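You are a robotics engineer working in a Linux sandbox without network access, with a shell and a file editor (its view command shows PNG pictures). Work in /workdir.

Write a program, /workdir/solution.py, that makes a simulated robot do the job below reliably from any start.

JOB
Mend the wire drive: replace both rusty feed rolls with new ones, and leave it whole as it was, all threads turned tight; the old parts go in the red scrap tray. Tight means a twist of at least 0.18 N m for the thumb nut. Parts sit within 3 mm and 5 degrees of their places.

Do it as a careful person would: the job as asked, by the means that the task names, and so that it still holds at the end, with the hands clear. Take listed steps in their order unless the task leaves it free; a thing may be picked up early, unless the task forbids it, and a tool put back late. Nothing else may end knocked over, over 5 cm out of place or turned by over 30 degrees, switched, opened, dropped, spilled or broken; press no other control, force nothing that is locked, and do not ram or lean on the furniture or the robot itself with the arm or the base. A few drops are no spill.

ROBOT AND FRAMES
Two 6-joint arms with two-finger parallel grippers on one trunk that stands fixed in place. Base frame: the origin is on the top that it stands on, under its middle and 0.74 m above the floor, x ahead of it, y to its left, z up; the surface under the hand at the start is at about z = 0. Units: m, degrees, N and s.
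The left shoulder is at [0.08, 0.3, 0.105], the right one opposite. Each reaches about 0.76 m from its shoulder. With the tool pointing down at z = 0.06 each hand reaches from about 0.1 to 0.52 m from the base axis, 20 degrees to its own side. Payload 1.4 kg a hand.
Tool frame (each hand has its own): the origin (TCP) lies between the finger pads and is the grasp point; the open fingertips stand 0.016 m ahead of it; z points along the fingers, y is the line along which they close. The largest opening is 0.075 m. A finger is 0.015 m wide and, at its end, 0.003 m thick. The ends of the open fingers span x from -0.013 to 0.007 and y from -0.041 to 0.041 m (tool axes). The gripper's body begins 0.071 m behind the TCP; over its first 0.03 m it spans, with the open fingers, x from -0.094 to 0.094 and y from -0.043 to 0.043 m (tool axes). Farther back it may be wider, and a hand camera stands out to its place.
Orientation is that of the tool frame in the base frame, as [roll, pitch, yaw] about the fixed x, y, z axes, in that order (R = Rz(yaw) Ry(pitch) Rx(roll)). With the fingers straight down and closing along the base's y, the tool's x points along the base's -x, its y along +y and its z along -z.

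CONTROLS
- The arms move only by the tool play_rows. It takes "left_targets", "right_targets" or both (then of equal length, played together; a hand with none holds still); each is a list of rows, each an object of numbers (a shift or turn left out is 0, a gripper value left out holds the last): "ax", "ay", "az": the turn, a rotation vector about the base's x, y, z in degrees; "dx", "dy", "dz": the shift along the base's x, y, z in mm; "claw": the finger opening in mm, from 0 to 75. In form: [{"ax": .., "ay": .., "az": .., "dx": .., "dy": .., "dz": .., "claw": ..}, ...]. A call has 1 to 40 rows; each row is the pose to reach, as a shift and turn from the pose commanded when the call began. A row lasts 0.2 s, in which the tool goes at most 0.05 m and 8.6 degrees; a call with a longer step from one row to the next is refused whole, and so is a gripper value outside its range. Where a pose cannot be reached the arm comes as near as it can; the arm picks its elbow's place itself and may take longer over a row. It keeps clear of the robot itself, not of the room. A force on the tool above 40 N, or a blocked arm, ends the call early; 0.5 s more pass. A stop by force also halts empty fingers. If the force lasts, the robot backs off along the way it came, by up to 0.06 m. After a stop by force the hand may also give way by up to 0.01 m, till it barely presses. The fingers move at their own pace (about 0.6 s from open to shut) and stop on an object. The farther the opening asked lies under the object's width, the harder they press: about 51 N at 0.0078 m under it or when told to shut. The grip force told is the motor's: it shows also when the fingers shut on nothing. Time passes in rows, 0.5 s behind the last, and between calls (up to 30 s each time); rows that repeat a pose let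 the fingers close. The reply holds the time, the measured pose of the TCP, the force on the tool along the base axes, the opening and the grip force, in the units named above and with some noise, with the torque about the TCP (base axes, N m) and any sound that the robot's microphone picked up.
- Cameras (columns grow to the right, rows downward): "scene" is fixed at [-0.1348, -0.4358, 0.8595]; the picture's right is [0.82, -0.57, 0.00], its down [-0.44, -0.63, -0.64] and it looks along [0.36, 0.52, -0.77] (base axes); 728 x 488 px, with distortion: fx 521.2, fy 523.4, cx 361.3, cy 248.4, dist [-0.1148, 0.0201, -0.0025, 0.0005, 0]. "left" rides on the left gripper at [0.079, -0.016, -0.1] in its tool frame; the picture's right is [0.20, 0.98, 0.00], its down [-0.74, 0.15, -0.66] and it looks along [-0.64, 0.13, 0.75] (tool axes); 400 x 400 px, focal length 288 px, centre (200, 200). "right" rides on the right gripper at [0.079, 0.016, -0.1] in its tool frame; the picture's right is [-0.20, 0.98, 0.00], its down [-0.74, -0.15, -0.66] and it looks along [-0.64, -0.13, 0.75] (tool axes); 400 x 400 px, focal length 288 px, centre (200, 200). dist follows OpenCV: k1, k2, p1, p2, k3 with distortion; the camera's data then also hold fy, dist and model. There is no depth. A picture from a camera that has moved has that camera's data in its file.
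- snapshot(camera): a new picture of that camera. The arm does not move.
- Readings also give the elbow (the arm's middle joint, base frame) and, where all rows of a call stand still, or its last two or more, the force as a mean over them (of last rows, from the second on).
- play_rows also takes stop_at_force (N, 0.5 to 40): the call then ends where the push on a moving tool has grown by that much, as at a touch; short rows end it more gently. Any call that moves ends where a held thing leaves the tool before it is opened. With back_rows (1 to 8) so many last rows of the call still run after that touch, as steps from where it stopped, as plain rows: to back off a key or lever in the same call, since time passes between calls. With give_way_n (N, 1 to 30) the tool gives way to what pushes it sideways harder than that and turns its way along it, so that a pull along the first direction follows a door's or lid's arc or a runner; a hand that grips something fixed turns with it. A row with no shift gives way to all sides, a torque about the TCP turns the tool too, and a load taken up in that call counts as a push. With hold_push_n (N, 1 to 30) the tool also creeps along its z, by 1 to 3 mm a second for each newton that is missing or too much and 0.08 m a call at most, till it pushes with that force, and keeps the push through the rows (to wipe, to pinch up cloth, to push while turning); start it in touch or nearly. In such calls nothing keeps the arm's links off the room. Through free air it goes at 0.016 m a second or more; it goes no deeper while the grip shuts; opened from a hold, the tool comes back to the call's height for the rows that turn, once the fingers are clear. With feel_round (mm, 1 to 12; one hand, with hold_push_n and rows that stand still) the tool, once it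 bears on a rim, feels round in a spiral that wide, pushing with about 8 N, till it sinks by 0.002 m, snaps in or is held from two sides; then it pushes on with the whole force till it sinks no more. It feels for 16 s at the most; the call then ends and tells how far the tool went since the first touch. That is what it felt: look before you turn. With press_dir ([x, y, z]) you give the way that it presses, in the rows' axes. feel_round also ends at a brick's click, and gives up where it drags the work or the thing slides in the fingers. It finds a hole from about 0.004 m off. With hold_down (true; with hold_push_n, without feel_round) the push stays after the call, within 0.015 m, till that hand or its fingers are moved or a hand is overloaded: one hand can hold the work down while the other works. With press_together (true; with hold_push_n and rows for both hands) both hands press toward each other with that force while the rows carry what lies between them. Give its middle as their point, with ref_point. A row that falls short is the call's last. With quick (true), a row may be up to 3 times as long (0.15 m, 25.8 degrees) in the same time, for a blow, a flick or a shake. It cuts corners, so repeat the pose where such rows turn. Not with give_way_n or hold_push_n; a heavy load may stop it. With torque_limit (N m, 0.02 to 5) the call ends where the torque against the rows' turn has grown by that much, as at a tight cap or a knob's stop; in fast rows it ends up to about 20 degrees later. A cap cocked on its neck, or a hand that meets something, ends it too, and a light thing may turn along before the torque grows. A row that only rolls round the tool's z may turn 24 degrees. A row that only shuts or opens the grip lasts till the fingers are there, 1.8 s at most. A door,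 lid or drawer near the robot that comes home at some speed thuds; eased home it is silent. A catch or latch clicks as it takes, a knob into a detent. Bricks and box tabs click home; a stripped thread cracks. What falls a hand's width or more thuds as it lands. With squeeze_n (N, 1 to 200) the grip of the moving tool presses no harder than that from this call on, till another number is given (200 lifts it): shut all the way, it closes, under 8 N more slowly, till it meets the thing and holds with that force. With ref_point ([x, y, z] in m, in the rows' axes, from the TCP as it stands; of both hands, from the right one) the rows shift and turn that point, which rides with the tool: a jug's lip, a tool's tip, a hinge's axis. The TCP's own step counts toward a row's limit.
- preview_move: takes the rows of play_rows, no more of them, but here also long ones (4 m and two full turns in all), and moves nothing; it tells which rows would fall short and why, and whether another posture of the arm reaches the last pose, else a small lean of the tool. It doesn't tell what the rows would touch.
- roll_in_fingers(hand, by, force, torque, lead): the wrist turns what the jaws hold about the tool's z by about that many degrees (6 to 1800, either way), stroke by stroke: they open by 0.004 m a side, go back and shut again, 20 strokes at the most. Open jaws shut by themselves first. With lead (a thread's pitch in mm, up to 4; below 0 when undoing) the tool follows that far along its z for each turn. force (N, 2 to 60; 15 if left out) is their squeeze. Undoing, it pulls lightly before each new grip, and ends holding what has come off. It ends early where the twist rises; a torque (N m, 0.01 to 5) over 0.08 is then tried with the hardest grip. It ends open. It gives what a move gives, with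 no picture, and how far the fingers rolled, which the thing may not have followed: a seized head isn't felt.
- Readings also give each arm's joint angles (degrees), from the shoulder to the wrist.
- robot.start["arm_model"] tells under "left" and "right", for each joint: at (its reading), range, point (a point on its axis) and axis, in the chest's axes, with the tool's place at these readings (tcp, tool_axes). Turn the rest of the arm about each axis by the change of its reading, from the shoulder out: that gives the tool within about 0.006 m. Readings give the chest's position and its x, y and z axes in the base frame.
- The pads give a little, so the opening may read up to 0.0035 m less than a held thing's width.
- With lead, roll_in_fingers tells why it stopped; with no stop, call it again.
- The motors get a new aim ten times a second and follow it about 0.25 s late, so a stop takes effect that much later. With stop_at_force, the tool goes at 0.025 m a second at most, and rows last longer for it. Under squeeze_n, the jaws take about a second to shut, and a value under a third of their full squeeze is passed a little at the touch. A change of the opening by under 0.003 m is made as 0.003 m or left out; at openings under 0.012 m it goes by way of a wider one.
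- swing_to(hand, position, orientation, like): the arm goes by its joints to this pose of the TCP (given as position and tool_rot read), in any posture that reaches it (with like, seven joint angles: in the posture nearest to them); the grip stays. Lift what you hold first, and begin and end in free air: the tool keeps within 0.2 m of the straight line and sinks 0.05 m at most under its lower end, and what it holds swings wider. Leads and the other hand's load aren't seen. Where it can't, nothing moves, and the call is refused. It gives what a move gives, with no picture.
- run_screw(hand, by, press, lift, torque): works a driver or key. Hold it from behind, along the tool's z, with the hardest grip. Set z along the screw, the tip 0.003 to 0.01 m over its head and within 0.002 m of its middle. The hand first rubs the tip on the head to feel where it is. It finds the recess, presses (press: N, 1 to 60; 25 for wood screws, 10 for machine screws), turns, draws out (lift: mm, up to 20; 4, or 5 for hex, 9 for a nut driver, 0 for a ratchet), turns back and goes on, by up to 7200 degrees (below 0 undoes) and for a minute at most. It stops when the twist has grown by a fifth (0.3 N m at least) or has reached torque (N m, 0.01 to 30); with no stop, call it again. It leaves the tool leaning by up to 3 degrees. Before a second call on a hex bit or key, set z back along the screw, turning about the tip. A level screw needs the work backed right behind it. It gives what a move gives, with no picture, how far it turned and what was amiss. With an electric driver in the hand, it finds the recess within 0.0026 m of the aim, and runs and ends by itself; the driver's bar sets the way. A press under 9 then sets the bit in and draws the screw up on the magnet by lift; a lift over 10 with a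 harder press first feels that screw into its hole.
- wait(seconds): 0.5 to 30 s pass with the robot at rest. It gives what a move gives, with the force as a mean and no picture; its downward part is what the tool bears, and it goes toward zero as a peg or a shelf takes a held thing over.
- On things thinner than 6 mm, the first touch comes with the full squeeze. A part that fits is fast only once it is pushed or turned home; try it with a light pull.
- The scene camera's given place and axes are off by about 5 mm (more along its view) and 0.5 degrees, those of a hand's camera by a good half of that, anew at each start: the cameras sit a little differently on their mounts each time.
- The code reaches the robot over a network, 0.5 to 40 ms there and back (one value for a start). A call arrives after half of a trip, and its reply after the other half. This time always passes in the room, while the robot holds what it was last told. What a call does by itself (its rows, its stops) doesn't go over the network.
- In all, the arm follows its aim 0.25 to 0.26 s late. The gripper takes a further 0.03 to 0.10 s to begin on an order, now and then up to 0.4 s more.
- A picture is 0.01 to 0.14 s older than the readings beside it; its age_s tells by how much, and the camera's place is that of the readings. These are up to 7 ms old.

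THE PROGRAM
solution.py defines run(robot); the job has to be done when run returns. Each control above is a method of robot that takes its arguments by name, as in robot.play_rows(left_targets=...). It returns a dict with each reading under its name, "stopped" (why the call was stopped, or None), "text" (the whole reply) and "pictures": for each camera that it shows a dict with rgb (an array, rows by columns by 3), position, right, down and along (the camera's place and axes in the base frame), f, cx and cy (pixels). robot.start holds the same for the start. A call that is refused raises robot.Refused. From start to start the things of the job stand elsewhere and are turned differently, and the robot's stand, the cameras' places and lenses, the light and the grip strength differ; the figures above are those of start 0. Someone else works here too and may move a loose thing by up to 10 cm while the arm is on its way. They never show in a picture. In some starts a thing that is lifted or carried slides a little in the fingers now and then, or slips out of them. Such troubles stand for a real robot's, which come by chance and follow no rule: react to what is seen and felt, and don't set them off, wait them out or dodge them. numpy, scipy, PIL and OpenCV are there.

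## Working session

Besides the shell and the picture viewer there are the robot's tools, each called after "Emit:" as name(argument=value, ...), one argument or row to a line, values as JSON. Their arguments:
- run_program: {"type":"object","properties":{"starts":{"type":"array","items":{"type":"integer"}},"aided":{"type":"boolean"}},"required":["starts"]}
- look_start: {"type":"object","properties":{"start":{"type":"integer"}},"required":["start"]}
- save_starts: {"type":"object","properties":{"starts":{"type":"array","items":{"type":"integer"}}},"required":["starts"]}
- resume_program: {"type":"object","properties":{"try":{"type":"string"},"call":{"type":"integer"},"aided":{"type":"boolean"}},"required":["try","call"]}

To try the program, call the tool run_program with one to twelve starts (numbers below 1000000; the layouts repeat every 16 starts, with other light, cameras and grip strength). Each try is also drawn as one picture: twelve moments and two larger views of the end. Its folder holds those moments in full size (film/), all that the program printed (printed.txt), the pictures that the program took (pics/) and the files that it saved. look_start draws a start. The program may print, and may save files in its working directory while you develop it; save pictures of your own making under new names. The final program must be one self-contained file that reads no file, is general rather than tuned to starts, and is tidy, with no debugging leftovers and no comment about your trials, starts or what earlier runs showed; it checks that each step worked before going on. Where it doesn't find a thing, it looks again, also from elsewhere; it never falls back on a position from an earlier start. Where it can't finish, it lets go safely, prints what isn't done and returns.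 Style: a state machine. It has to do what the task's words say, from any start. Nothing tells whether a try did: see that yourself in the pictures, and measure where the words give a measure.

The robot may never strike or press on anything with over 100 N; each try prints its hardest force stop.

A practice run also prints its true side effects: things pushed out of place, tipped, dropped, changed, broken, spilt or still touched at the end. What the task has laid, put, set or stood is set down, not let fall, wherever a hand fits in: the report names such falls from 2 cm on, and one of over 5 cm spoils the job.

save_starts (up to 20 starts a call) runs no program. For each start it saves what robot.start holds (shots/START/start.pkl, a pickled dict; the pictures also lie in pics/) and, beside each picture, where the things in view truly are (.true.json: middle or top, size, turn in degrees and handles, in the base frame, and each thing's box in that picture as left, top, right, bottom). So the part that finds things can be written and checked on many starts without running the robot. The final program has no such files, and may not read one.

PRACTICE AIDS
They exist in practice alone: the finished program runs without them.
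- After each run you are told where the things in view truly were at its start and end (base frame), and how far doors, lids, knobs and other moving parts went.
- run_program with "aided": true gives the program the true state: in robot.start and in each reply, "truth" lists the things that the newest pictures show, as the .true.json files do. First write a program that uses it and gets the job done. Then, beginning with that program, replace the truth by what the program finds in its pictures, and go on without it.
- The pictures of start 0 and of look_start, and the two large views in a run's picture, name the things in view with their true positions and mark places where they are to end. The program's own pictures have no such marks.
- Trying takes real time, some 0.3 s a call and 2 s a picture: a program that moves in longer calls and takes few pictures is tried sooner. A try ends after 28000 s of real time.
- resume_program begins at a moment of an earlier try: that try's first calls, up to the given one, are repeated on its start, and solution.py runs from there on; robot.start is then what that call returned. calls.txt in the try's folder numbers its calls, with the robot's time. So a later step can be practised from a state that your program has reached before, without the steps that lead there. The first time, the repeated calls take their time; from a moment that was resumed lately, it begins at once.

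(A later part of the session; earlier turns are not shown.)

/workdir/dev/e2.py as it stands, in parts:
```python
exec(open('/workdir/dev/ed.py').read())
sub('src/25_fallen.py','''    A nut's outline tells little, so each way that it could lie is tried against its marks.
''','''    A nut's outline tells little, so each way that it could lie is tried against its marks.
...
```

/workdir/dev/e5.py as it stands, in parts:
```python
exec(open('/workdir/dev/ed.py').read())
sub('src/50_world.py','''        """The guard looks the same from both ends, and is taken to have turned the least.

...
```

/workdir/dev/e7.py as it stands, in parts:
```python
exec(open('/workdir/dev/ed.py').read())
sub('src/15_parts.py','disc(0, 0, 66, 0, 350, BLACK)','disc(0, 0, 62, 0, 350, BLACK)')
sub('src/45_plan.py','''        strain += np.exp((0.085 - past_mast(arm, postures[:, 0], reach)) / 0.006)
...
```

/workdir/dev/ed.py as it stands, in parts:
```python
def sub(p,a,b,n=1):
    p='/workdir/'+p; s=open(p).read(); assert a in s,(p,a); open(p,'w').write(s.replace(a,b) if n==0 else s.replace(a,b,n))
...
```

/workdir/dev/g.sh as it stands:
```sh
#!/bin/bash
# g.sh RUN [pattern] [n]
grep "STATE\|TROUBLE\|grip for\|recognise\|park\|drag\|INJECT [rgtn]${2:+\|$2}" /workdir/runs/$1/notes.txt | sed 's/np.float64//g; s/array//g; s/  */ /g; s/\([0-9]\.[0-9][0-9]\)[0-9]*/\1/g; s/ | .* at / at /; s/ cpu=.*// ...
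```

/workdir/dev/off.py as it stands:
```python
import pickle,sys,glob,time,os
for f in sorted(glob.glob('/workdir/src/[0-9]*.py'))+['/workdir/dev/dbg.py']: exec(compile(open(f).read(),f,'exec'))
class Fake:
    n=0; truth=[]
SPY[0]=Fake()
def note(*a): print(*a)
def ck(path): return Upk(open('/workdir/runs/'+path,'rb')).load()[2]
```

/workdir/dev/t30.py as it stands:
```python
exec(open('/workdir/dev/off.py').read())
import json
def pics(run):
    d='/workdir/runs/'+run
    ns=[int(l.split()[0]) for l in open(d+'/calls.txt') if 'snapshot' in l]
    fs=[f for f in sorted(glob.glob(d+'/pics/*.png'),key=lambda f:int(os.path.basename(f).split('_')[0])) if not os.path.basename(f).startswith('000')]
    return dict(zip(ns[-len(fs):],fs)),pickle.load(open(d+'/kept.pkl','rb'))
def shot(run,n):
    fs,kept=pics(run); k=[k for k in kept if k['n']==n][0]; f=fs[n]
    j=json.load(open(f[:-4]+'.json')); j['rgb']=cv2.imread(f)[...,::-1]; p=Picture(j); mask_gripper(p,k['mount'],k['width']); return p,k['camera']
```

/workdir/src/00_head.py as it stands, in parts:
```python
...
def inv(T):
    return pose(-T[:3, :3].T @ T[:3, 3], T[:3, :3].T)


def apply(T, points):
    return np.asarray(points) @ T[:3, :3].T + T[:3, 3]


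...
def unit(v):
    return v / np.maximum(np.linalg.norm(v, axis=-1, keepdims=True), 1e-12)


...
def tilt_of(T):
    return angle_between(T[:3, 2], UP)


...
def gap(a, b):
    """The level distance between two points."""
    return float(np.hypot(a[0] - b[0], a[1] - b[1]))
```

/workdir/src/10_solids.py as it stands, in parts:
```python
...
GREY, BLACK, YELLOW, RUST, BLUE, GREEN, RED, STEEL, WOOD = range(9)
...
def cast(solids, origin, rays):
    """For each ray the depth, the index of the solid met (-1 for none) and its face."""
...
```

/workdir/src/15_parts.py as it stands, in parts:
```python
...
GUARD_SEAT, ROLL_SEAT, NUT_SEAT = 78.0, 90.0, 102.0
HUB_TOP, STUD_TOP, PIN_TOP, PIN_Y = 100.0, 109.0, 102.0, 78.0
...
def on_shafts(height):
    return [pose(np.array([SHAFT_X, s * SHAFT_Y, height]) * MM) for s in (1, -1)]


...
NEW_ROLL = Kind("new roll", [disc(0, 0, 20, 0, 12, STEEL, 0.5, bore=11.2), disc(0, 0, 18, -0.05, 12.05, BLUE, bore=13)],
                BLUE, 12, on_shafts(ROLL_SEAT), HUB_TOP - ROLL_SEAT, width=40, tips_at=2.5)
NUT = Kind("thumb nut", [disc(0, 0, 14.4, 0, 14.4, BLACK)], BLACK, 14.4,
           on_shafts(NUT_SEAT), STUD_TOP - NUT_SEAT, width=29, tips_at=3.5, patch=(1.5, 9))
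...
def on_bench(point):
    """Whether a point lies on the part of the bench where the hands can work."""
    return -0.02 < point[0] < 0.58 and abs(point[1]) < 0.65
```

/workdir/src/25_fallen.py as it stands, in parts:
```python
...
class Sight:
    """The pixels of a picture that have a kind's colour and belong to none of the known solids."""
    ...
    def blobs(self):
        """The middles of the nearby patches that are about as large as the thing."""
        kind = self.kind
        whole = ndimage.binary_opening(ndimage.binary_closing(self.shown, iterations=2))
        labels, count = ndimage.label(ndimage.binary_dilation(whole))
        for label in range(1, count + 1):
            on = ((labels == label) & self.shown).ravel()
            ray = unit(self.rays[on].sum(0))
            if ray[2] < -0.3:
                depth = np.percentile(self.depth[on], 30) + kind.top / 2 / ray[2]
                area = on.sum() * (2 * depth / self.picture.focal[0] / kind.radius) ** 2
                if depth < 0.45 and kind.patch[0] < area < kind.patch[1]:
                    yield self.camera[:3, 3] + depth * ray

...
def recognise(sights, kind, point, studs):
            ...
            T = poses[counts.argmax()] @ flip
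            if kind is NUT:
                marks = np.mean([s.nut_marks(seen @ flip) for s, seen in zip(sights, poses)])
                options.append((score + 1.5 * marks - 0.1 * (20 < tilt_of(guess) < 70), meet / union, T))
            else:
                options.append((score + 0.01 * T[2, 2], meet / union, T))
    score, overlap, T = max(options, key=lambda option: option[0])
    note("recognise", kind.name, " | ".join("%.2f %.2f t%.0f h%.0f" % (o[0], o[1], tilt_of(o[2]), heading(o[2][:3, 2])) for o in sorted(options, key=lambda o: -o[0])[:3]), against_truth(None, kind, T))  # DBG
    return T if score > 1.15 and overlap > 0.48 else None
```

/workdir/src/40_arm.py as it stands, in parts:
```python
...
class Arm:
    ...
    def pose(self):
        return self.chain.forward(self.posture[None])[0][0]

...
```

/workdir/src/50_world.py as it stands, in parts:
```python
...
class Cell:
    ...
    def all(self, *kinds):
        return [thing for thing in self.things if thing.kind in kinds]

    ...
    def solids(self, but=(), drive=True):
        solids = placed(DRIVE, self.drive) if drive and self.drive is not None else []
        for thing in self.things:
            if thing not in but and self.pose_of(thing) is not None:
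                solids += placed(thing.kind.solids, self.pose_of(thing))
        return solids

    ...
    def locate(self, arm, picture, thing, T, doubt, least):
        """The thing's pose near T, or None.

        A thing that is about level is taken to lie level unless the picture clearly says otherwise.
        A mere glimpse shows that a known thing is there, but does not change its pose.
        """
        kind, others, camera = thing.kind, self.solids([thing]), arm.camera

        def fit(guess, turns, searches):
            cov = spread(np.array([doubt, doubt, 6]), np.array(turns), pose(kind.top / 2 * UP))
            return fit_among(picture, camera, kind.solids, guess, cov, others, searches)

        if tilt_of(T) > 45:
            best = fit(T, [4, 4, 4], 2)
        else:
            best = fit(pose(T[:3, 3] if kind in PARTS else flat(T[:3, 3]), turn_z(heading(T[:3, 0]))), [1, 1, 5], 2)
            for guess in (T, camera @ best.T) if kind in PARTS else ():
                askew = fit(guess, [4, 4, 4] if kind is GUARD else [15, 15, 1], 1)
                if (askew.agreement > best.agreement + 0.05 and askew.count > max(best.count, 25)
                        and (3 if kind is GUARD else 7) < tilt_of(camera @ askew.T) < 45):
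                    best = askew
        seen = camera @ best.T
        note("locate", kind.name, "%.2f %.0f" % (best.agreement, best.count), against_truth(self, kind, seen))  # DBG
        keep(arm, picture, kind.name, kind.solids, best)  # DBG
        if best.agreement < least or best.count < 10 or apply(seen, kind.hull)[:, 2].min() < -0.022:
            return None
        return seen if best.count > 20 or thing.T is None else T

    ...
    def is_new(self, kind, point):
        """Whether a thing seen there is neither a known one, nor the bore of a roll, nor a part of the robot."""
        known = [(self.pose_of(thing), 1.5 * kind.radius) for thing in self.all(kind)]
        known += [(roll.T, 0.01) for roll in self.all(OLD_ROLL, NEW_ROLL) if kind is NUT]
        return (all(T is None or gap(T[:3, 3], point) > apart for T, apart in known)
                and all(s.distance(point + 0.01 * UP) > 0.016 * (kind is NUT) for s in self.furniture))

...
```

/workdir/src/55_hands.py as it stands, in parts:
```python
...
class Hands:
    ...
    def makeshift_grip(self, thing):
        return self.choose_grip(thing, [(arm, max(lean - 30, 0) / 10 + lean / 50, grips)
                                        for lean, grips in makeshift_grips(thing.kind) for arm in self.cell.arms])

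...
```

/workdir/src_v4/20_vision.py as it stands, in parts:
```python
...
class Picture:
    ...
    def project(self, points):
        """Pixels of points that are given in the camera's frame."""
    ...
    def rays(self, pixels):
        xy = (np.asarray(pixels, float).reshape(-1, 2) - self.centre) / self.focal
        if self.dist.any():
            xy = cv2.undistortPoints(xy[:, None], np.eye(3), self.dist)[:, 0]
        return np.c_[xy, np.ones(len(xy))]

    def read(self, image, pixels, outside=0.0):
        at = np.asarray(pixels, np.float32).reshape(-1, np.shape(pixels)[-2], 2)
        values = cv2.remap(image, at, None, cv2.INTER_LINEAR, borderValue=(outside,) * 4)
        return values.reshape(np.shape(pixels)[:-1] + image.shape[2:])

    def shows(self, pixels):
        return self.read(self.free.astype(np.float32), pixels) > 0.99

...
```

Emit:
run_program(
  starts=[204,205,206,207,208,209,210,211,212,213,215,217],
  aided=true,
)

```text
start 204: the program ran to its end; ended at 1441 s after 818 calls; force stops 0; side effects: none; picture: runs/052_start204/film.png
truly, at the start (base frame, m): new feed roll middle [0.221, -0.29, 0.006], turned 75.0 degrees; new feed roll middle [0.285, -0.234, 0.006], turned 87.0 degrees; roll guard middle [0.288, -0.1, 0.111], turned -90.0 degrees; rusty feed roll middle [0.304, -0.067, 0.096], turned -90.0 degrees; rusty feed roll middle [0.304, -0.133, 0.096], turned -90.0 degrees; scrap top [0.37, 0.2, 0.004], turned -90.0 degrees; red scrap tray middle [0.37, 0.2, 0.015], turned -90.0 degrees; peg board middle [0.3, -0.37, 0.01], turned -90.0 degrees; leaflet middle [0.656, -0.046, 0.133], turned -91.0 degrees
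truly, at the end (base frame, m): new feed roll middle [0.304, -0.133, 0.096], turned -164.0 degrees; new feed roll middle [0.304, -0.067, 0.096], turned 108.0 degrees; roll guard middle [0.288, -0.1, 0.111], turned 90.0 degrees; rusty feed roll middle [0.376, 0.167, 0.01], turned -34.0 degrees; rusty feed roll middle [0.369, 0.228, 0.01], turned -81.0 degrees; scrap top [0.37, 0.199, 0.004], turned -90.0 degrees; peg board middle [0.3, -0.37, 0.01], turned -90.0 degrees; red scrap tray middle [0.37, 0.199, 0.015], turned -90.0 degrees
GUARD_OFF: injected slip
SCRAP_ROLL: injected slip
SCRAP_ROLL: injected slip
SCRAP_ROLL: stopped in row 8 (left hand): the held thing left the tool; the commanded pose is now the measured one
done: rusty rolls in the tray, 2 of 2
done: new rolls on their shafts, 2 of 2
done: thumb nuts tight, 2 of 2
done: guard clicked home, 1 of 1

start 205: the program ran to its end; ended at 1546 s after 855 calls; force stops 0; side effects: none; picture: runs/052_start205/film.png
truly, at the start (base frame, m): new feed roll middle [0.357, -0.3, 0.018], turned -49.0 degrees; new feed roll middle [0.393, -0.416, 0.006], turned -117.0 degrees; roll guard middle [0.288, -0.1, 0.111], turned -90.0 degrees; rusty feed roll middle [0.304, -0.067, 0.096], turned -90.0 degrees; rusty feed roll middle [0.304, -0.133, 0.096], turned -90.0 degrees; scrap top [0.37, 0.2, 0.004], turned -90.0 degrees; peg board middle [0.322, -0.291, 0.01], turned -130.0 degrees; red scrap tray middle [0.37, 0.2, 0.015], turned -90.0 degrees; leaflet middle [0.629, -0.021, 0.133], turned -88.0 degrees
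truly, at the end (base frame, m): new feed roll middle [0.304, -0.067, 0.096], turned 45.0 degrees; new feed roll middle [0.304, -0.133, 0.096], turned -77.0 degrees; roll guard middle [0.288, -0.1, 0.111], turned 90.0 degrees; rusty feed roll middle [0.369, 0.23, 0.01], turned -70.0 degrees; rusty feed roll middle [0.373, 0.16, 0.01], turned 39.0 degrees; scrap top [0.37, 0.2, 0.004], turned -90.0 degrees; peg board middle [0.322, -0.292, 0.01], turned -129.0 degrees; red scrap tray middle [0.37, 0.2, 0.015], turned -90.0 degrees
GUARD_OFF: injected slip
SCRAP_ROLL: injected slip
ROLL_ON: injected slip
done: rusty rolls in the tray, 2 of 2
done: new rolls on their shafts, 2 of 2
done: thumb nuts tight, 2 of 2
done: guard clicked home, 1 of 1

start 206: the program ran to its end; ended at 1519 s after 856 calls; force stops 0; side effects: none; picture: runs/052_start206/film.png
truly, at the start (base frame, m): new feed roll middle [0.185, -0.064, 0.006], turned -102.0 degrees; new feed roll middle [0.335, -0.149, 0.006], turned 142.0 degrees; thumb nut middle [0.304, 0.033, 0.111], turned -90.0 degrees; thumb nut middle [0.304, -0.033, 0.111], turned -90.0 degrees; roll guard middle [0.288, 0.0, 0.111], turned -90.0 degrees; rusty feed roll middle [0.304, 0.033, 0.096], turned -90.0 degrees; rusty feed roll middle [0.304, -0.033, 0.096], turned -90.0 degrees; scrap top [0.37, 0.3, 0.004], turned -90.0 degrees; red scrap tray middle [0.37, 0.3, 0.015], turned -90.0 degrees; peg board middle [0.3, -0.27, 0.01], turned -90.0 degrees; leaflet middle [0.622, -0.102, 0.133], turned -83.0 degrees
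truly, at the end (base frame, m): new feed roll middle [0.304, -0.033, 0.096], turned -164.0 degrees; new feed roll middle [0.304, 0.033, 0.096], turned 139.0 degrees; thumb nut middle [0.304, 0.033, 0.11], turned 29.0 degrees; thumb nut middle [0.304, -0.033, 0.11], turned 34.0 degrees; roll guard middle [0.288, 0.0, 0.111], turned -90.0 degrees; rusty feed roll middle [0.37, 0.331, 0.01], turned -70.0 degrees; rusty feed roll middle [0.371, 0.27, 0.01], turned -55.0 degrees; scrap top [0.37, 0.3, 0.004], turned -90.0 degrees; red scrap tray middle [0.37, 0.3, 0.015], turned -90.0 degrees; peg board middle [0.3, -0.27, 0.01], turned -90.0 degrees
SCRAP_ROLL: injected slip
SCRAP_ROLL: injected slip
SCRAP_ROLL: injected slip
done: rusty rolls in the tray, 2 of 2
done: new rolls on their shafts, 2 of 2
done: thumb nuts tight, 2 of 2
done: guard clicked home, 1 of 1

start 207: the program ran to its end; ended at 1356 s after 775 calls; force stops 0; side effects: none; picture: runs/052_start207/film.png
truly, at the start (base frame, m): new feed roll middle [0.418, -0.259, 0.006], turned -73.0 degrees; new feed roll middle [0.118, -0.153, 0.006], turned -52.0 degrees; roll guard middle [0.288, 0.0, 0.111], turned -90.0 degrees; scrap top [0.37, 0.3, 0.004], turned -90.0 degrees; red scrap tray middle [0.37, 0.3, 0.015], turned -90.0 degrees; peg board middle [0.3, -0.27, 0.01], turned -90.0 degrees; leaflet middle [0.66, -0.102, 0.133], turned -90.0 degrees
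truly, at the end (base frame, m): roll guard middle [0.288, 0.0, 0.111], turned -90.0 degrees; rusty feed roll middle [0.367, 0.332, 0.01], turned 22.0 degrees; rusty feed roll middle [0.399, 0.309, 0.01], turned -54.0 degrees; scrap top [0.37, 0.3, 0.004], turned -90.0 degrees; red scrap tray middle [0.37, 0.3, 0.015], turned -90.0 degrees; peg board middle [0.3, -0.27, 0.01], turned -90.0 degrees
GUARD_OFF: injected slip
CLEAR_DRIVE: injected slip
SCRAP_ROLL: injected slip
done: rusty rolls in the tray, 2 of 2
done: new rolls on their shafts, 2 of 2
done: thumb nuts tight, 2 of 2
done: guard clicked home, 1 of 1

start 208: the program ran to its end; ended at 2600 s after 974 calls; force stops 0; side effects: wd worn0 was dropped, not set down; picture: runs/052_start208/film.png
truly, at the start (base frame, m): new feed roll middle [0.147, -0.223, 0.006], turned -41.0 degrees; new feed roll middle [0.163, -0.049, 0.006], turned 6.0 degrees; roll guard middle [0.238, 0.0, 0.111], turned -90.0 degrees; scrap top [0.32, 0.3, 0.004], turned -90.0 degrees; red scrap tray middle [0.32, 0.3, 0.015], turned -90.0 degrees; peg board middle [0.25, -0.27, 0.01], turned -90.0 degrees; leaflet middle [0.625, 0.11, 0.133], turned -100.0 degrees
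truly, at the end (base frame, m): new feed roll middle [0.254, -0.033, 0.096], turned -102.0 degrees; new feed roll middle [0.254, 0.033, 0.096], turned -132.0 degrees; thumb nut middle [0.43, 0.439, 0.009], turned -121.0 degrees; thumb nut middle [0.653, -0.312, 0.014], turned 164.0 degrees; roll guard middle [0.225, 0.434, 0.033], turned -120.0 degrees; rusty feed roll middle [0.318, 0.33, 0.01], turned -74.0 degrees; rusty feed roll middle [0.319, 0.269, 0.01], turned 30.0 degrees; scrap top [0.32, 0.3, 0.004], turned -90.0 degrees; peg board middle [0.25, -0.27, 0.01], turned -90.0 degrees; red scrap tray middle [0.32, 0.3, 0.015], turned -90.0 degrees; leaflet middle [0.625, 0.11, 0.133], turned -100.0 degrees
NUT_OFF: injected slip
the thumb nut is nowhere to be seen
SCRAP_ROLL: injected slip
SCRAP_ROLL: injected slip
ROLL_ON: the new roll is not where it was
time cap

start 209: the program ran to its end; ended at 1629 s after 1008 calls; force stops 0; side effects: none; picture: runs/052_start209/film.png
truly, at the start (base frame, m): new feed roll middle [0.433, -0.29, 0.006], turned 124.0 degrees; new feed roll middle [0.286, -0.463, 0.006], turned -33.0 degrees; roll guard middle [0.288, -0.05, 0.111], turned -90.0 degrees; rusty feed roll middle [0.304, -0.017, 0.096], turned -90.0 degrees; rusty feed roll middle [0.304, -0.083, 0.096], turned -90.0 degrees; scrap top [0.37, 0.25, 0.004], turned -90.0 degrees; red scrap tray middle [0.37, 0.25, 0.015], turned -90.0 degrees; peg board middle [0.3, -0.32, 0.01], turned -90.0 degrees; leaflet middle [0.67, -0.036, 0.133], turned -96.0 degrees
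truly, at the end (base frame, m): new feed roll middle [0.304, -0.017, 0.096], turned -167.0 degrees; new feed roll middle [0.304, -0.083, 0.096], turned 66.0 degrees; roll guard middle [0.288, -0.05, 0.111], turned -90.0 degrees; rusty feed roll middle [0.37, 0.293, 0.01], turned 66.0 degrees; rusty feed roll middle [0.368, 0.219, 0.01], turned -64.0 degrees; scrap top [0.37, 0.25, 0.004], turned -90.0 degrees; peg board middle [0.301, -0.316, 0.01], turned -90.0 degrees; red scrap tray middle [0.37, 0.25, 0.015], turned -90.0 degrees
GUARD_OFF: injected slip
CLEAR_DRIVE: injected slip
NUT_OFF: injected slip
NUT_ON: the thumb nut is not where it was
done: rusty rolls in the tray, 2 of 2
done: new rolls on their shafts, 2 of 2
done: thumb nuts tight, 2 of 2
done: guard clicked home, 1 of 1

start 210: the program ran to its end; ended at 1721 s after 849 calls; force stops 0; side effects: none; picture: runs/052_start210/film.png
truly, at the start (base frame, m): new feed roll middle [0.278, -0.081, 0.013], turned -5.0 degrees; new feed roll middle [0.101, 0.072, 0.006], turned 56.0 degrees; roll guard middle [0.188, 0.05, 0.111], turned -90.0 degrees; scrap top [0.27, 0.35, 0.004], turned -90.0 degrees; red scrap tray middle [0.27, 0.35, 0.015], turned -90.0 degrees; peg board middle [0.278, -0.174, 0.01], turned -67.0 degrees; leaflet middle [0.554, 0.157, 0.133], turned -88.0 degrees
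truly, at the end (base frame, m): roll guard middle [0.188, 0.05, 0.111], turned -90.0 degrees; rusty feed roll middle [0.27, 0.38, 0.01], turned 24.0 degrees; rusty feed roll middle [0.269, 0.321, 0.01], turned 0.0 degrees; scrap top [0.27, 0.35, 0.004], turned -90.0 degrees; red scrap tray middle [0.27, 0.35, 0.015], turned -90.0 degrees; peg board middle [0.279, -0.174, 0.01], turned -67.0 degrees
NUT_OFF: injected slip
SCRAP_ROLL: injected slip
SCRAP_ROLL: injected slip
NUT_ON: the thumb nut can't be made out
NUT_ON: the thumb nut can't be made out
done: rusty rolls in the tray, 2 of 2
done: new rolls on their shafts, 2 of 2
done: thumb nuts tight, 2 of 2
done: guard clicked home, 1 of 1

start 211: the program ran to its end; ended at 1277 s after 801 calls; force stops 0; side effects: none; picture: runs/052_start211/film.png
truly, at the start (base frame, m): new feed roll middle [0.427, -0.239, 0.006], turned 134.0 degrees; new feed roll middle [0.227, -0.132, 0.006], turned -162.0 degrees; roll guard middle [0.288, 0.0, 0.111], turned -90.0 degrees; rusty feed roll middle [0.304, 0.033, 0.096], turned -90.0 degrees; rusty feed roll middle [0.304, -0.033, 0.096], turned -90.0 degrees; scrap top [0.37, 0.3, 0.004], turned -90.0 degrees; red scrap tray middle [0.37, 0.3, 0.015], turned -90.0 degrees; peg board middle [0.3, -0.27, 0.01], turned -90.0 degrees; leaflet middle [0.628, 0.013, 0.133], turned -105.0 degrees
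truly, at the end (base frame, m): new feed roll middle [0.304, 0.033, 0.096], turned -158.0 degrees; new feed roll middle [0.304, -0.033, 0.096], turned -68.0 degrees; roll guard middle [0.288, 0.0, 0.111], turned -90.0 degrees; rusty feed roll middle [0.369, 0.33, 0.01], turned -11.0 degrees; rusty feed roll middle [0.371, 0.27, 0.01], turned -102.0 degrees; scrap top [0.37, 0.3, 0.004], turned -90.0 degrees; red scrap tray middle [0.37, 0.3, 0.015], turned -90.0 degrees; peg board middle [0.3, -0.27, 0.01], turned -90.0 degrees
SCRAP_ROLL: injected slip
SCRAP_ROLL: injected slip
ROLL_ON: the new roll is not where it was
done: rusty rolls in the tray, 2 of 2
done: new rolls on their shafts, 2 of 2
done: thumb nuts tight, 2 of 2
done: guard clicked home, 1 of 1

start 212: the program ran to its end; ended at 2606 s after 993 calls; force stops 0; side effects: wd guard was dropped, not set down; wd worn1 was dropped, not set down; wd roll0 was dropped, not set down; picture: runs/052_start212/film.png
truly, at the start (base frame, m): new feed roll middle [0.213, -0.101, 0.006], turned 35.0 degrees; new feed roll middle [0.172, -0.007, 0.006], turned 85.0 degrees; roll guard middle [0.238, 0.05, 0.111], turned -90.0 degrees; rusty feed roll middle [0.254, 0.083, 0.096], turned -90.0 degrees; rusty feed roll middle [0.254, 0.017, 0.096], turned -90.0 degrees; scrap top [0.32, 0.35, 0.004], turned -90.0 degrees; red scrap tray middle [0.32, 0.35, 0.015], turned -90.0 degrees; peg board middle [0.25, -0.22, 0.01], turned -90.0 degrees; leaflet middle [0.55, -0.02, 0.133], turned -99.0 degrees
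truly, at the end (base frame, m): new feed roll middle [0.293, -0.072, 0.02], turned -137.0 degrees; new feed roll middle [0.172, -0.007, 0.006], turned 85.0 degrees; roll guard middle [0.26, 0.228, 0.033], turned 167.0 degrees; rusty feed roll middle [0.339, 0.337, 0.01], turned -131.0 degrees; rusty feed roll middle [0.284, 0.368, 0.024], turned -123.0 degrees; peg board middle [0.25, -0.22, 0.01], turned -90.0 degrees; red scrap tray middle [0.32, 0.35, 0.015], turned -90.0 degrees; leaflet middle [0.55, -0.02, 0.133], turned -99.0 degrees
GUARD_OFF: injected slip
SCRAP_ROLL: injected slip
SCRAP_ROLL: the rusty roll can't be made out
SCRAP_ROLL: there is less room round the rusty roll than it seemed
SCRAP_ROLL: the rusty roll is not where it was
SCRAP_ROLL: the rusty roll can't be made out
ROLL_ON: injected slip
the new roll is nowhere to be seen
ROLL_ON: the new roll is not where it was
the new roll is nowhere to be seen
ROLL_ON: the new roll can't be made out
time cap

start 213: the program ran to its end; ended at 1507 s after 817 calls; force stops 0; side effects: none; picture: runs/052_start213/film.png
truly, at the start (base frame, m): new feed roll middle [0.274, -0.376, 0.006], turned -124.0 degrees; new feed roll middle [0.457, -0.363, 0.014], turned -132.0 degrees; roll guard middle [0.288, -0.1, 0.111], turned -90.0 degrees; rusty feed roll middle [0.304, -0.067, 0.096], turned -90.0 degrees; rusty feed roll middle [0.304, -0.133, 0.096], turned -90.0 degrees; scrap top [0.37, 0.2, 0.004], turned -90.0 degrees; peg board middle [0.409, -0.344, 0.01], turned -83.0 degrees; red scrap tray middle [0.37, 0.2, 0.015], turned -90.0 degrees; leaflet middle [0.609, 0.008, 0.133], turned -72.0 degrees
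truly, at the end (base frame, m): new feed roll middle [0.304, -0.067, 0.096], turned -42.0 degrees; new feed roll middle [0.304, -0.133, 0.096], turned -54.0 degrees; roll guard middle [0.288, -0.1, 0.111], turned -90.0 degrees; rusty feed roll middle [0.37, 0.231, 0.01], turned -61.0 degrees; rusty feed roll middle [0.373, 0.17, 0.01], turned -19.0 degrees; scrap top [0.37, 0.2, 0.004], turned -90.0 degrees; peg board middle [0.409, -0.344, 0.01], turned -82.0 degrees; red scrap tray middle [0.37, 0.2, 0.015], turned -90.0 degrees
GUARD_OFF: injected slip
SCRAP_ROLL: injected slip
SCRAP_ROLL: injected slip
done: rusty rolls in the tray, 2 of 2
done: new rolls on their shafts, 2 of 2
done: thumb nuts tight, 2 of 2
done: guard clicked home, 1 of 1

start 215: the program ran to its end; ended at 1361 s after 786 calls; force stops 0; side effects: none; picture: runs/052_start215/film.png
truly, at the start (base frame, m): new feed roll middle [0.236, -0.023, 0.006], turned 72.0 degrees; new feed roll middle [0.114, -0.113, 0.006], turned 166.0 degrees; roll guard middle [0.288, 0.1, 0.111], turned -90.0 degrees; scrap top [0.37, 0.4, 0.004], turned -90.0 degrees; red scrap tray middle [0.37, 0.4, 0.015], turned -90.0 degrees; peg board middle [0.3, -0.17, 0.01], turned -90.0 degrees; leaflet middle [0.622, 0.18, 0.133], turned -76.0 degrees
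truly, at the end (base frame, m): roll guard middle [0.288, 0.1, 0.111], turned -90.0 degrees; rusty feed roll middle [0.369, 0.43, 0.01], turned -47.0 degrees; rusty feed roll middle [0.368, 0.37, 0.01], turned 30.0 degrees; scrap top [0.37, 0.4, 0.004], turned -90.0 degrees; red scrap tray middle [0.37, 0.4, 0.015], turned -90.0 degrees; peg board middle [0.3, -0.17, 0.01], turned -90.0 degrees
GUARD_OFF: stopped in row 10 (left hand): the held thing left the tool; the commanded pose is now the measured one
CLEAR_DRIVE: injected slip
SCRAP_ROLL: injected slip
SCRAP_ROLL: injected slip
NUT_ON: the thumb nut is not where it was
done: rusty rolls in the tray, 2 of 2
done: new rolls on their shafts, 2 of 2
done: thumb nuts tight, 2 of 2
done: guard clicked home, 1 of 1

start 217: the program ran to its end; ended at 1309 s after 804 calls; force stops 0; side effects: none; picture: runs/052_start217/film.png
truly, at the start (base frame, m): new feed roll middle [0.363, -0.272, 0.006], turned 119.0 degrees; new feed roll middle [0.242, -0.208, 0.018], turned 42.0 degrees; roll guard middle [0.288, -0.05, 0.111], turned -90.0 degrees; rusty feed roll middle [0.304, -0.017, 0.096], turned -90.0 degrees; rusty feed roll middle [0.304, -0.083, 0.096], turned -90.0 degrees; scrap top [0.37, 0.25, 0.004], turned -90.0 degrees; red scrap tray middle [0.37, 0.25, 0.015], turned -90.0 degrees; peg board middle [0.189, -0.23, 0.01], turned -124.0 degrees; leaflet middle [0.642, -0.156, 0.133], turned -87.0 degrees
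truly, at the end (base frame, m): new feed roll middle [0.304, -0.017, 0.096], turned -170.0 degrees; new feed roll middle [0.304, -0.083, 0.096], turned -46.0 degrees; roll guard middle [0.288, -0.05, 0.111], turned -90.0 degrees; rusty feed roll middle [0.37, 0.22, 0.01], turned 40.0 degrees; rusty feed roll middle [0.369, 0.282, 0.01], turned 40.0 degrees; scrap top [0.37, 0.25, 0.004], turned -90.0 degrees; red scrap tray middle [0.37, 0.25, 0.015], turned -90.0 degrees; peg board middle [0.189, -0.231, 0.01], turned -124.0 degrees
ROLL_ON: injected slip
done: rusty rolls in the tray, 2 of 2
done: new rolls on their shafts, 2 of 2
done: thumb nuts tight, 2 of 2
done: guard clicked home, 1 of 1
```

```bash
cd /workdir; cp dev/solution_clean_033.py solution.py
```

```text
(no output)
```

```bash
cd /workdir; dev/g.sh 052_start212 "locate new" 400 | awk '/INJECT new/{p=1} p' | grep -v "at \[ *1[67][0-9]" | head -30; grep -A6 "INJECT new" runs/052_start212/notes.txt | head -0;  awk '/INJECT new/{p=1} p' runs/052_start212/notes.txt | grep search | head -5
```

```text
#403 INJECT new roll go [ 228.9 -114.5 147.7]
#405 TROUBLE ROLL_ON injected slip
#405 STATE RECOVER t=847
#410 STATE FIND_PARTS t=851
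#495 recognise new roll 0.12 0.04 t81 h130 at [ 112.5 -607.4 27.4] tilt 81 err [-180.5 -535.4 7.4] t90
#515 recognise new roll 0.22 0.11 t67 h119 at [ 69.2 -615.2 16.3] tilt 67 err [-223.8 -543.2 -3.7] t90
#532 recognise new roll 0.13 0.05 t46 h173 at [ 270.5 -616.7 14.1] tilt 46 err [ -22.5 -544.7 -5.9] t90
#538 recognise new roll -0.13 0.15 t54 h-78 at [ 143.4 -601.9 -15. ] tilt 54 err [-149.6 -529.9 -35. ] t90
#552 recognise new roll 0.21 0.11 t39 h58 at [ 214.1 -623.7 38.6] tilt 39 err [ -78.9 -551.7 18.6] t90
#558 recognise new roll 0.29 0.17 t21 h110 at [ 138. -627. 41.3] tilt 21 err [-155. -555. 21.3] t90
#570 recognise new roll 0.26 0.16 t33 h85 at [ 350.6 -617.7 19.3] tilt 33 err [ 57.6 -545.7 -0.7] t90
#586 recognise new roll 0.23 0.14 t46 h82 at [ 360.6 -613.3 9.2] tilt 46 err [ 67.6 -541.3 -10.8] t90
#592 recognise new roll 0.44 0.03 t72 h5 at [ 536.9 -617.2 16.3] tilt 72 err [ 243.9 -545.2 -3.7] t90
#647 grip for guard 2.29 ('left', 'rel lean 30', 'world lean 5', 'heading -116', 0.05)
#659 park guard [260. 240. 0.] 75.89 tilt 0
#673 STATE FIND_PARTS t=1622
#695 locate new roll 0.17 4 at [293.6 -65.8 6.5] tilt 0 err [ 0.6 6.2 -13.5] t90
#706 locate new roll 0.26 7 at [291.5 -63.6 7.2] tilt 0 err [ -1.5 8.4 -12.8] t90
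#710 locate new roll 0.10 5 at [301.3 -53.6 7.1] tilt 0 err [ 8.3 18.4 -12.9] t90
#712 recognise new roll 1.18 0.51 t90 h-46 at [295.2 -61.4 19.9] tilt 90 err [ 2.2 10.6 -0.1] t90
#712 STATE ROLL_ON t=1750
#712 grip for new roll 22.01 ('left', 'rel lean 90', 'world lean 23', 'heading -136', (0.01))
#716 locate new roll 0.48 16 at [297. -62.9 20.2] tilt 90 err [4. 9.1 0.2] t90
#717 TROUBLE ROLL_ON the new roll is not where it was
#717 STATE RECOVER t=1773
#721 STATE FIND_PARTS t=1777
#833 recognise new roll 0.02 0.03 t70 h-119 at [ 190.5 -604.4 0.8] tilt 70 err [-102.5 -532.4 -19.2] t90
#841 recognise new roll 0.33 0.15 t64 h-91 at [ 352.1 -590.3 18.4] tilt 64 err [ 59.1 -518.3 -1.6] t90
#847 recognise new roll -0.01 0.15 t87 h-106 at [ 534.7 -595.2 -5. ] tilt 87 err [ 241.7 -523.2 -25. ] t90
#861 recognise new roll -0.01 0.21 t25 h100 at [ 295. -588.9 -17.8] tilt 25 err [ 2. -516.9 -37.8] t90
#412 search new roll [ 230.1 -114.5    6. ] 2 336
#414 search new roll [167.8 -32.9  12. ] 1 319
#416 search new roll [ 140. -120.   12.] 0 309
#418 search new roll [ 340. -120.   12.] 0 304
#420 search new roll [ 300. -200.   12.] 0 294
```

```bash
cd /workdir; python3 dev/pic.py 047_start192 1 10 1 >/dev/null; python3 dev/pic.py 052_start212 4 330 414 420 422 424 708 710 712 716:new_roll
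```

```text
(no output)
```

View /workdir/dev/m.png

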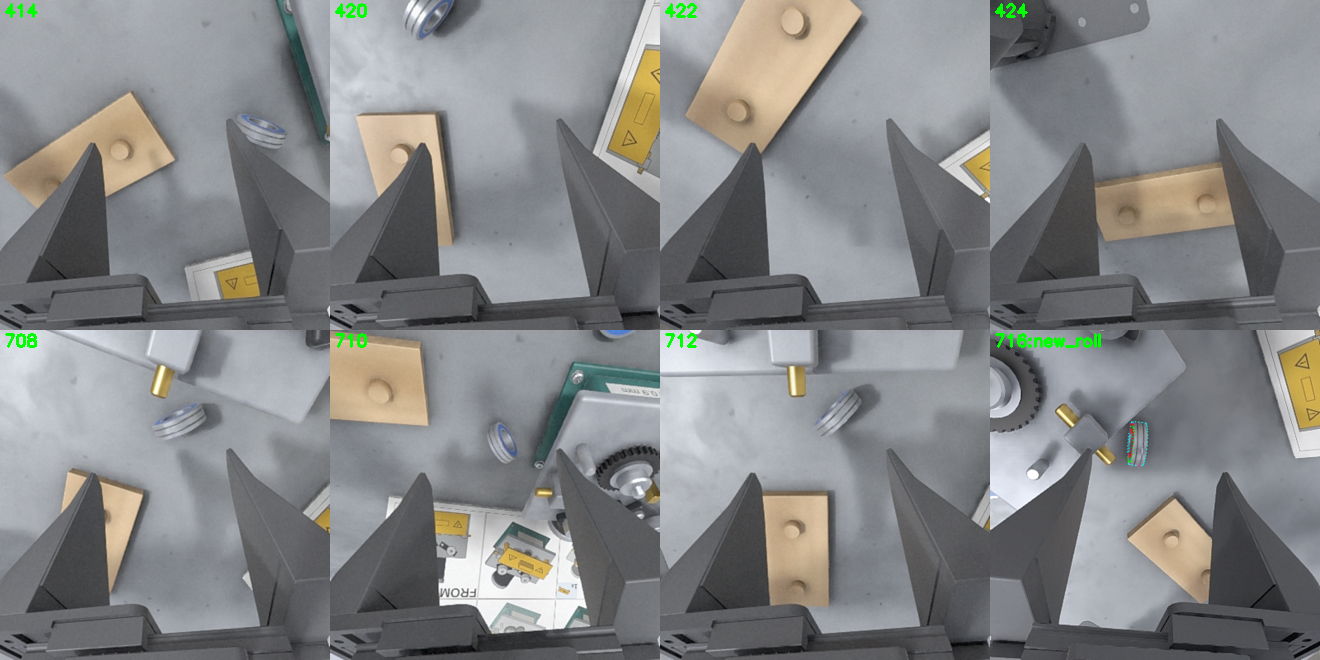

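```bash
cd /workdir; cat > dev/t34.py <<'E'
exec(open('/workdir/dev/t30.py').read())
run='052_start212'; job=ck(run+'/ck_410.pkl'); cell=job.cell
fs,kept=pics(run); true=np.array([.295,-.064,.02])
for n in sorted({k['n'] for k in kept if 412<k['n']<717}):
    p,cam=shot(run,n); s=Sight(p,cam,NEW_ROLL,cell.solids()+cell.furniture)
    labels,count=ndimage.label(ndimage.binary_dilation(s.shown,iterations=3)); out=[]
    for l in range(1,count+1):
        on=((labels==l)&s.shown).ravel(); ray=unit(s.rays[on].sum(0))
        if ray[2]<-0.3:
            depth=np.percentile(s.depth[on],30)+0.006/ray[2]; area=on.sum()*(2*depth/p.focal[0]/0.02)**2; pt=cam[:3,3]+depth*ray
            if depth<0.45 and on_bench(pt) and cell.is_new(NEW_ROLL,pt) and abs(pt[1])<0.58: out.append('%s%dpx %.2f %s'%('TRUE ' if gap(pt,true)<0.04 else '',on.sum(),area,(pt*1e3).round()))
    px=p.project(apply(inv(cam),true[None])); vis=p.shows(px)[0] and cast(cell.solids(),cam[:3,3],(true-cam[:3,3])[None])[0][0]>0.98 and np.linalg.norm(true-cam[:3,3])<0.45
    if out or vis: print(n,'vis' if vis else '',out)
E
python3 dev/t34.py | cut -c1-170 | head -40
```

```text
414 vis ['TRUE 18px 0.10 [286. -66.   7.]', 'TRUE 19px 0.12 [308. -48.   6.]']
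420 vis ['TRUE 73px 0.39 [296. -65.   7.]']
426  ['TRUE 13px 0.15 [288. -60.   8.]']
429 vis ['TRUE 10px 0.08 [307. -56.   6.]', 'TRUE 5px 0.04 [283. -75.   6.]']
434  ['TRUE 5px 0.06 [296. -81.   7.]']
444  ['3px 0.01 [ 33.  17. 106.]', '1px 0.00 [40. 30. 87.]', '7px 0.01 [ 45.  25. 103.]']
454  ['2px 0.00 [  9.  34. 186.]', '2px 0.00 [ 12.  32. 172.]', '3px 0.01 [ 33.  30. 106.]']
677 vis ['TRUE 12px 0.07 [285. -66.   7.]', 'TRUE 17px 0.11 [306. -48.   6.]']
681 vis []
688 vis ['TRUE 2px 0.02 [308. -56.   6.]']
695  ['TRUE 21px 0.24 [290. -62.   9.]']
697 vis ['TRUE 1px 0.01 [301. -51.   6.]', 'TRUE 4px 0.02 [281. -71.   6.]']
700 vis ['TRUE 11px 0.09 [305. -57.   6.]', 'TRUE 5px 0.04 [284. -76.   6.]']
706  ['TRUE 57px 0.41 [287. -71.   9.]']
710 vis ['TRUE 52px 0.41 [298. -56.  13.]']
712 vis ['TRUE 4px 0.02 [302. -50.   6.]', 'TRUE 2px 0.01 [280. -71.   6.]']
716 vis ['TRUE 5px 0.04 [282. -72.   6.]']
```

```bash
cd /workdir; python3 - <<'E'
exec(open('dev/ed.py').read())
sub('src/25_fallen.py','''        """The middles of the nearby patches that are about as large as the thing."""
        kind = self.kind
        whole = ndimage.binary_opening(ndimage.binary_closing(self.shown, iterations=2))
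        labels, count = ndimage.label(ndimage.binary_dilation(whole))
''','''        """The middles of the nearby patches that are about as large as the thing.

        A new roll on edge shows no more than slivers of its blue faces.
        """
        kind = self.kind
        whole = ndimage.binary_opening(ndimage.binary_closing(self.shown, iterations=2))
        labels, count = ndimage.label(ndimage.binary_dilation(self.shown, iterations=9) if kind is NEW_ROLL
                                      else ndimage.binary_dilation(whole))
''')
sub('src/25_fallen.py','''    return T if score > 1.15 and overlap > 0.48 else None
''','''    least = 0.72 if kind is NEW_ROLL else 1.0
    return T if score > 1.15 * least and overlap > 0.48 * least else None
''')
sub('src/15_parts.py','''                BLUE, 12, on_shafts(ROLL_SEAT), HUB_TOP - ROLL_SEAT, width=40, tips_at=2.5)''','''                BLUE, 12, on_shafts(ROLL_SEAT), HUB_TOP - ROLL_SEAT, width=40, tips_at=2.5, patch=(0.05, 6))''')
sub('src/50_world.py','''        if tilt_of(T) > 45:
            best = fit(T, [4, 4, 4], 2)
''','''        if tilt_of(T) > 45:
            best = fit(T, [4, 4, 4], 2)
            least *= 0.6 if kind is NEW_ROLL else 1.0
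''')
sub('src/50_world.py','''        A mere glimpse shows that a known thing is there, but does not change its pose.
''','''        A mere glimpse shows that a known thing is there, but does not change its pose.
        The steel rim of a new roll on edge hardly shows against the bench.
''')
E
cat > dev/t35.py <<'E'
exec(open('/workdir/dev/off.py').read())
job=ck('052_start212/ck_410.pkl'); cell=job.cell; h=job.hands
nut=cell.all(NUT)[0]
for x,y in ((.58,-.35),(.61,-.35),(.64,-.312),(.60,-.5),(.63,-.5),(.55,-.62)):
    nut.T=pose([x,y,0]); print(x,y,end=' '); h.makeshift_grip(nut)
E
python3 dev/t35.py | cut -c1-140; echo 2 > dev/nstates.txt; dev/mk.sh x9
```

```text
0.58 -0.35 grip for thumb nut 3.9806465820559978 ('right', 'rel lean 30', 'world lean 30', 'heading -120', 0.029)
0.61 -0.35 grip for thumb nut 4.464493945417827 ('right', 'rel lean 30', 'world lean 30', 'heading -120', 0.029)
0.64 -0.312 grip for thumb nut 7.7061177326173755 ('right', 'rel lean 30', 'world lean 30', 'heading 0', 0.029)
0.6 -0.5 grip for thumb nut 4.588879431304611 ('right', 'rel lean 30', 'world lean 30', 'heading -20', 0.029)
0.63 -0.5 grip for thumb nut 6.3286080168187615 ('right', 'rel lean 40', 'world lean 40', 'heading -20', 0.029)
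0.55 -0.62 grip for thumb nut 5.1412080932293875 ('right', 'rel lean 30', 'world lean 30', 'heading -30', 0.029)
```

Emit:
resume_program(
  try="052_start212",
  call=410,
  aided=true,
)

```text
start 212: the program ran to its end; ended at 993 s after 85 calls; force stops 0; side effects: wd roll0 was dropped, not set down; wd worn1 was dropped, not set down; wd guard was dropped, not set down; picture: runs/053_start212/film.png
truly, at the start (base frame, m): new feed roll middle [0.213, -0.101, 0.006], turned 35.0 degrees; new feed roll middle [0.172, -0.007, 0.006], turned 85.0 degrees; roll guard middle [0.238, 0.05, 0.111], turned -90.0 degrees; rusty feed roll middle [0.254, 0.083, 0.096], turned -90.0 degrees; rusty feed roll middle [0.254, 0.017, 0.096], turned -90.0 degrees; scrap top [0.32, 0.35, 0.004], turned -90.0 degrees; red scrap tray middle [0.32, 0.35, 0.015], turned -90.0 degrees; peg board middle [0.25, -0.22, 0.01], turned -90.0 degrees; leaflet middle [0.55, -0.02, 0.133], turned -99.0 degrees
truly, at the end (base frame, m): new feed roll middle [0.254, 0.083, 0.096], turned 14.0 degrees; new feed roll middle [0.172, -0.007, 0.006], turned 85.0 degrees; roll guard middle [0.394, 0.334, 0.035], turned -27.0 degrees; rusty feed roll middle [0.316, 0.317, 0.01], turned -130.0 degrees; rusty feed roll middle [0.284, 0.368, 0.023], turned -123.0 degrees; scrap top [0.32, 0.35, 0.004], turned -90.0 degrees; red scrap tray middle [0.32, 0.35, 0.015], turned -90.0 degrees; leaflet middle [0.55, -0.02, 0.133], turned -99.0 degrees; peg board middle [0.25, -0.22, 0.01], turned -90.0 degrees
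restored (np.float64(0.00020000000000000573), '/workdir/runs/052_start212/ck_410.pkl', 410)
```

```bash
cd /workdir; dev/g.sh 053_start212 "locate new" 40 | grep -v "at \[ *1[67][0-9]"; cp dev/solution_clean_033.py solution.py
```

```text
#410 STATE FIND_PARTS t=851
#420 recognise new roll 1.20 0.54 t90 h134 at [297.7 -62.3 15.9] tilt 90 err [ 4.7 9.7 -4.1] t90
#420 STATE ROLL_ON t=880
#420 grip for new roll 14.89 ('left', 'rel lean 80', 'world lean 26', 'heading -46', 0.04)
#424 locate new roll 0.83 69 at [299.4 -62.2 21. ] tilt 90 err [6.4 9.8 1. ] t90
#428 locate new roll 0.83 75 at [298.7 -62. 22. ] tilt 91 err [ 5.7 10. 2. ] t90
#433 park new roll [420. 520. 0.] 125.32 tilt 40
#458 recognise new roll 1.77 0.92 t1 h-172 at [423. 522. 1.1] tilt 1 err [-3. 11. -4.9] t180
#458 grip for new roll 3.71 ('left', 'rel lean 10', 'world lean 11', 'heading 6', 0.04)
#460 locate new roll 0.84 70 at [425.7 524.6 2. ] tilt 0 err [-0.3 13.6 -4. ] t180
#464 locate new roll 0.84 79 at [426.3 523.3 2.8] tilt 1 err [ 0.3 12.3 -3.2] t180
#495 STATE ROLL_ON t=993
```

```bash
cd /workdir; ls; ls src dev; wc -l src/* solution.py; ls runs | tail -5; grep -n "on_bench" -r src
```

```text
dev
pics
runs
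shots
solution.py
src
src_v1
src_v2
src_v3
src_v4
start0
dev:
a.py
b.py
ba.py
base.py
c.py
c1.png
c2.png
c3.png
cam.py
chk.py
crop.py
ctx.sh
d.py
dbg.py
dry.py
e1.py
e2.py
e3.py
e4.py
e5.py
e6.py
e7.py
e8.py
ed.py
ev.sh
f1.py
falls.pkl
final.py
fing.pkl
fing.py
g.sh
g1.py
kin.py
lib.py
m.png
m0.png
m1.png
m2.png
m3.png
mk.sh
model0.py
mont.py
nstates.txt
o.png
o1.txt
o2.txt
off.py
ortho.py
p1.pkl
p1.py
p2.py
pic.py
r1.py
r2.py
r3.py
rows.py
shots.py
solution_clean_033.py
sum.sh
t1.py
t10.py
t11.py
t12.py
t13.py
t14.py
t15.py
t16.py
t17.py
t18.py
t19.py
t2.py
t20.py
t21.py
t22.py
t23.py
t24.py
t25.py
t3.py
t30.py
t31.py
t32.py
t33.py
t34.py
t35.py
t4.py
t5.py
t6.py
t7.py
t8.py
t9.py
tri.py
views.pkl
w1.py
w2.py
w3.py
w4.py
w5.py
w6.py
x1.py
x10.py
x11.py
x12.py
x2.py
x3.py
x4.py
x5.py
x6.py
x7.py
x8.py
x9.py

src:
00_head.py
10_solids.py
15_parts.py
20_vision.py
25_fallen.py
30_hand.py
40_arm.py
45_plan.py
50_world.py
55_hands.py
58_fit.py
60_job.py
   109 src/00_head.py
   117 src/10_solids.py
    98 src/15_parts.py
   324 src/20_vision.py
   130 src/25_fallen.py
   124 src/30_hand.py
   299 src/40_arm.py
    85 src/45_plan.py
   269 src/50_world.py
   482 src/55_hands.py
   203 src/58_fit.py
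   263 src/60_job.py
  2341 solution.py
  4844 total
052_start212
052_start213
052_start215
052_start217
053_start212
src/15_parts.py:94:def on_bench(point):
src/55_hands.py:126:                if (len(cell.missing(kind)) == count and on_bench(point) and cell.is_new(kind, point)
src/55_hands.py:312:            if thing.seat is None and room(points + way / 3) > min(room(points), 0.0) and on_bench(middle + 1.5 * way):
src/20_vision.py:320:                and on_bench(middle)):
```

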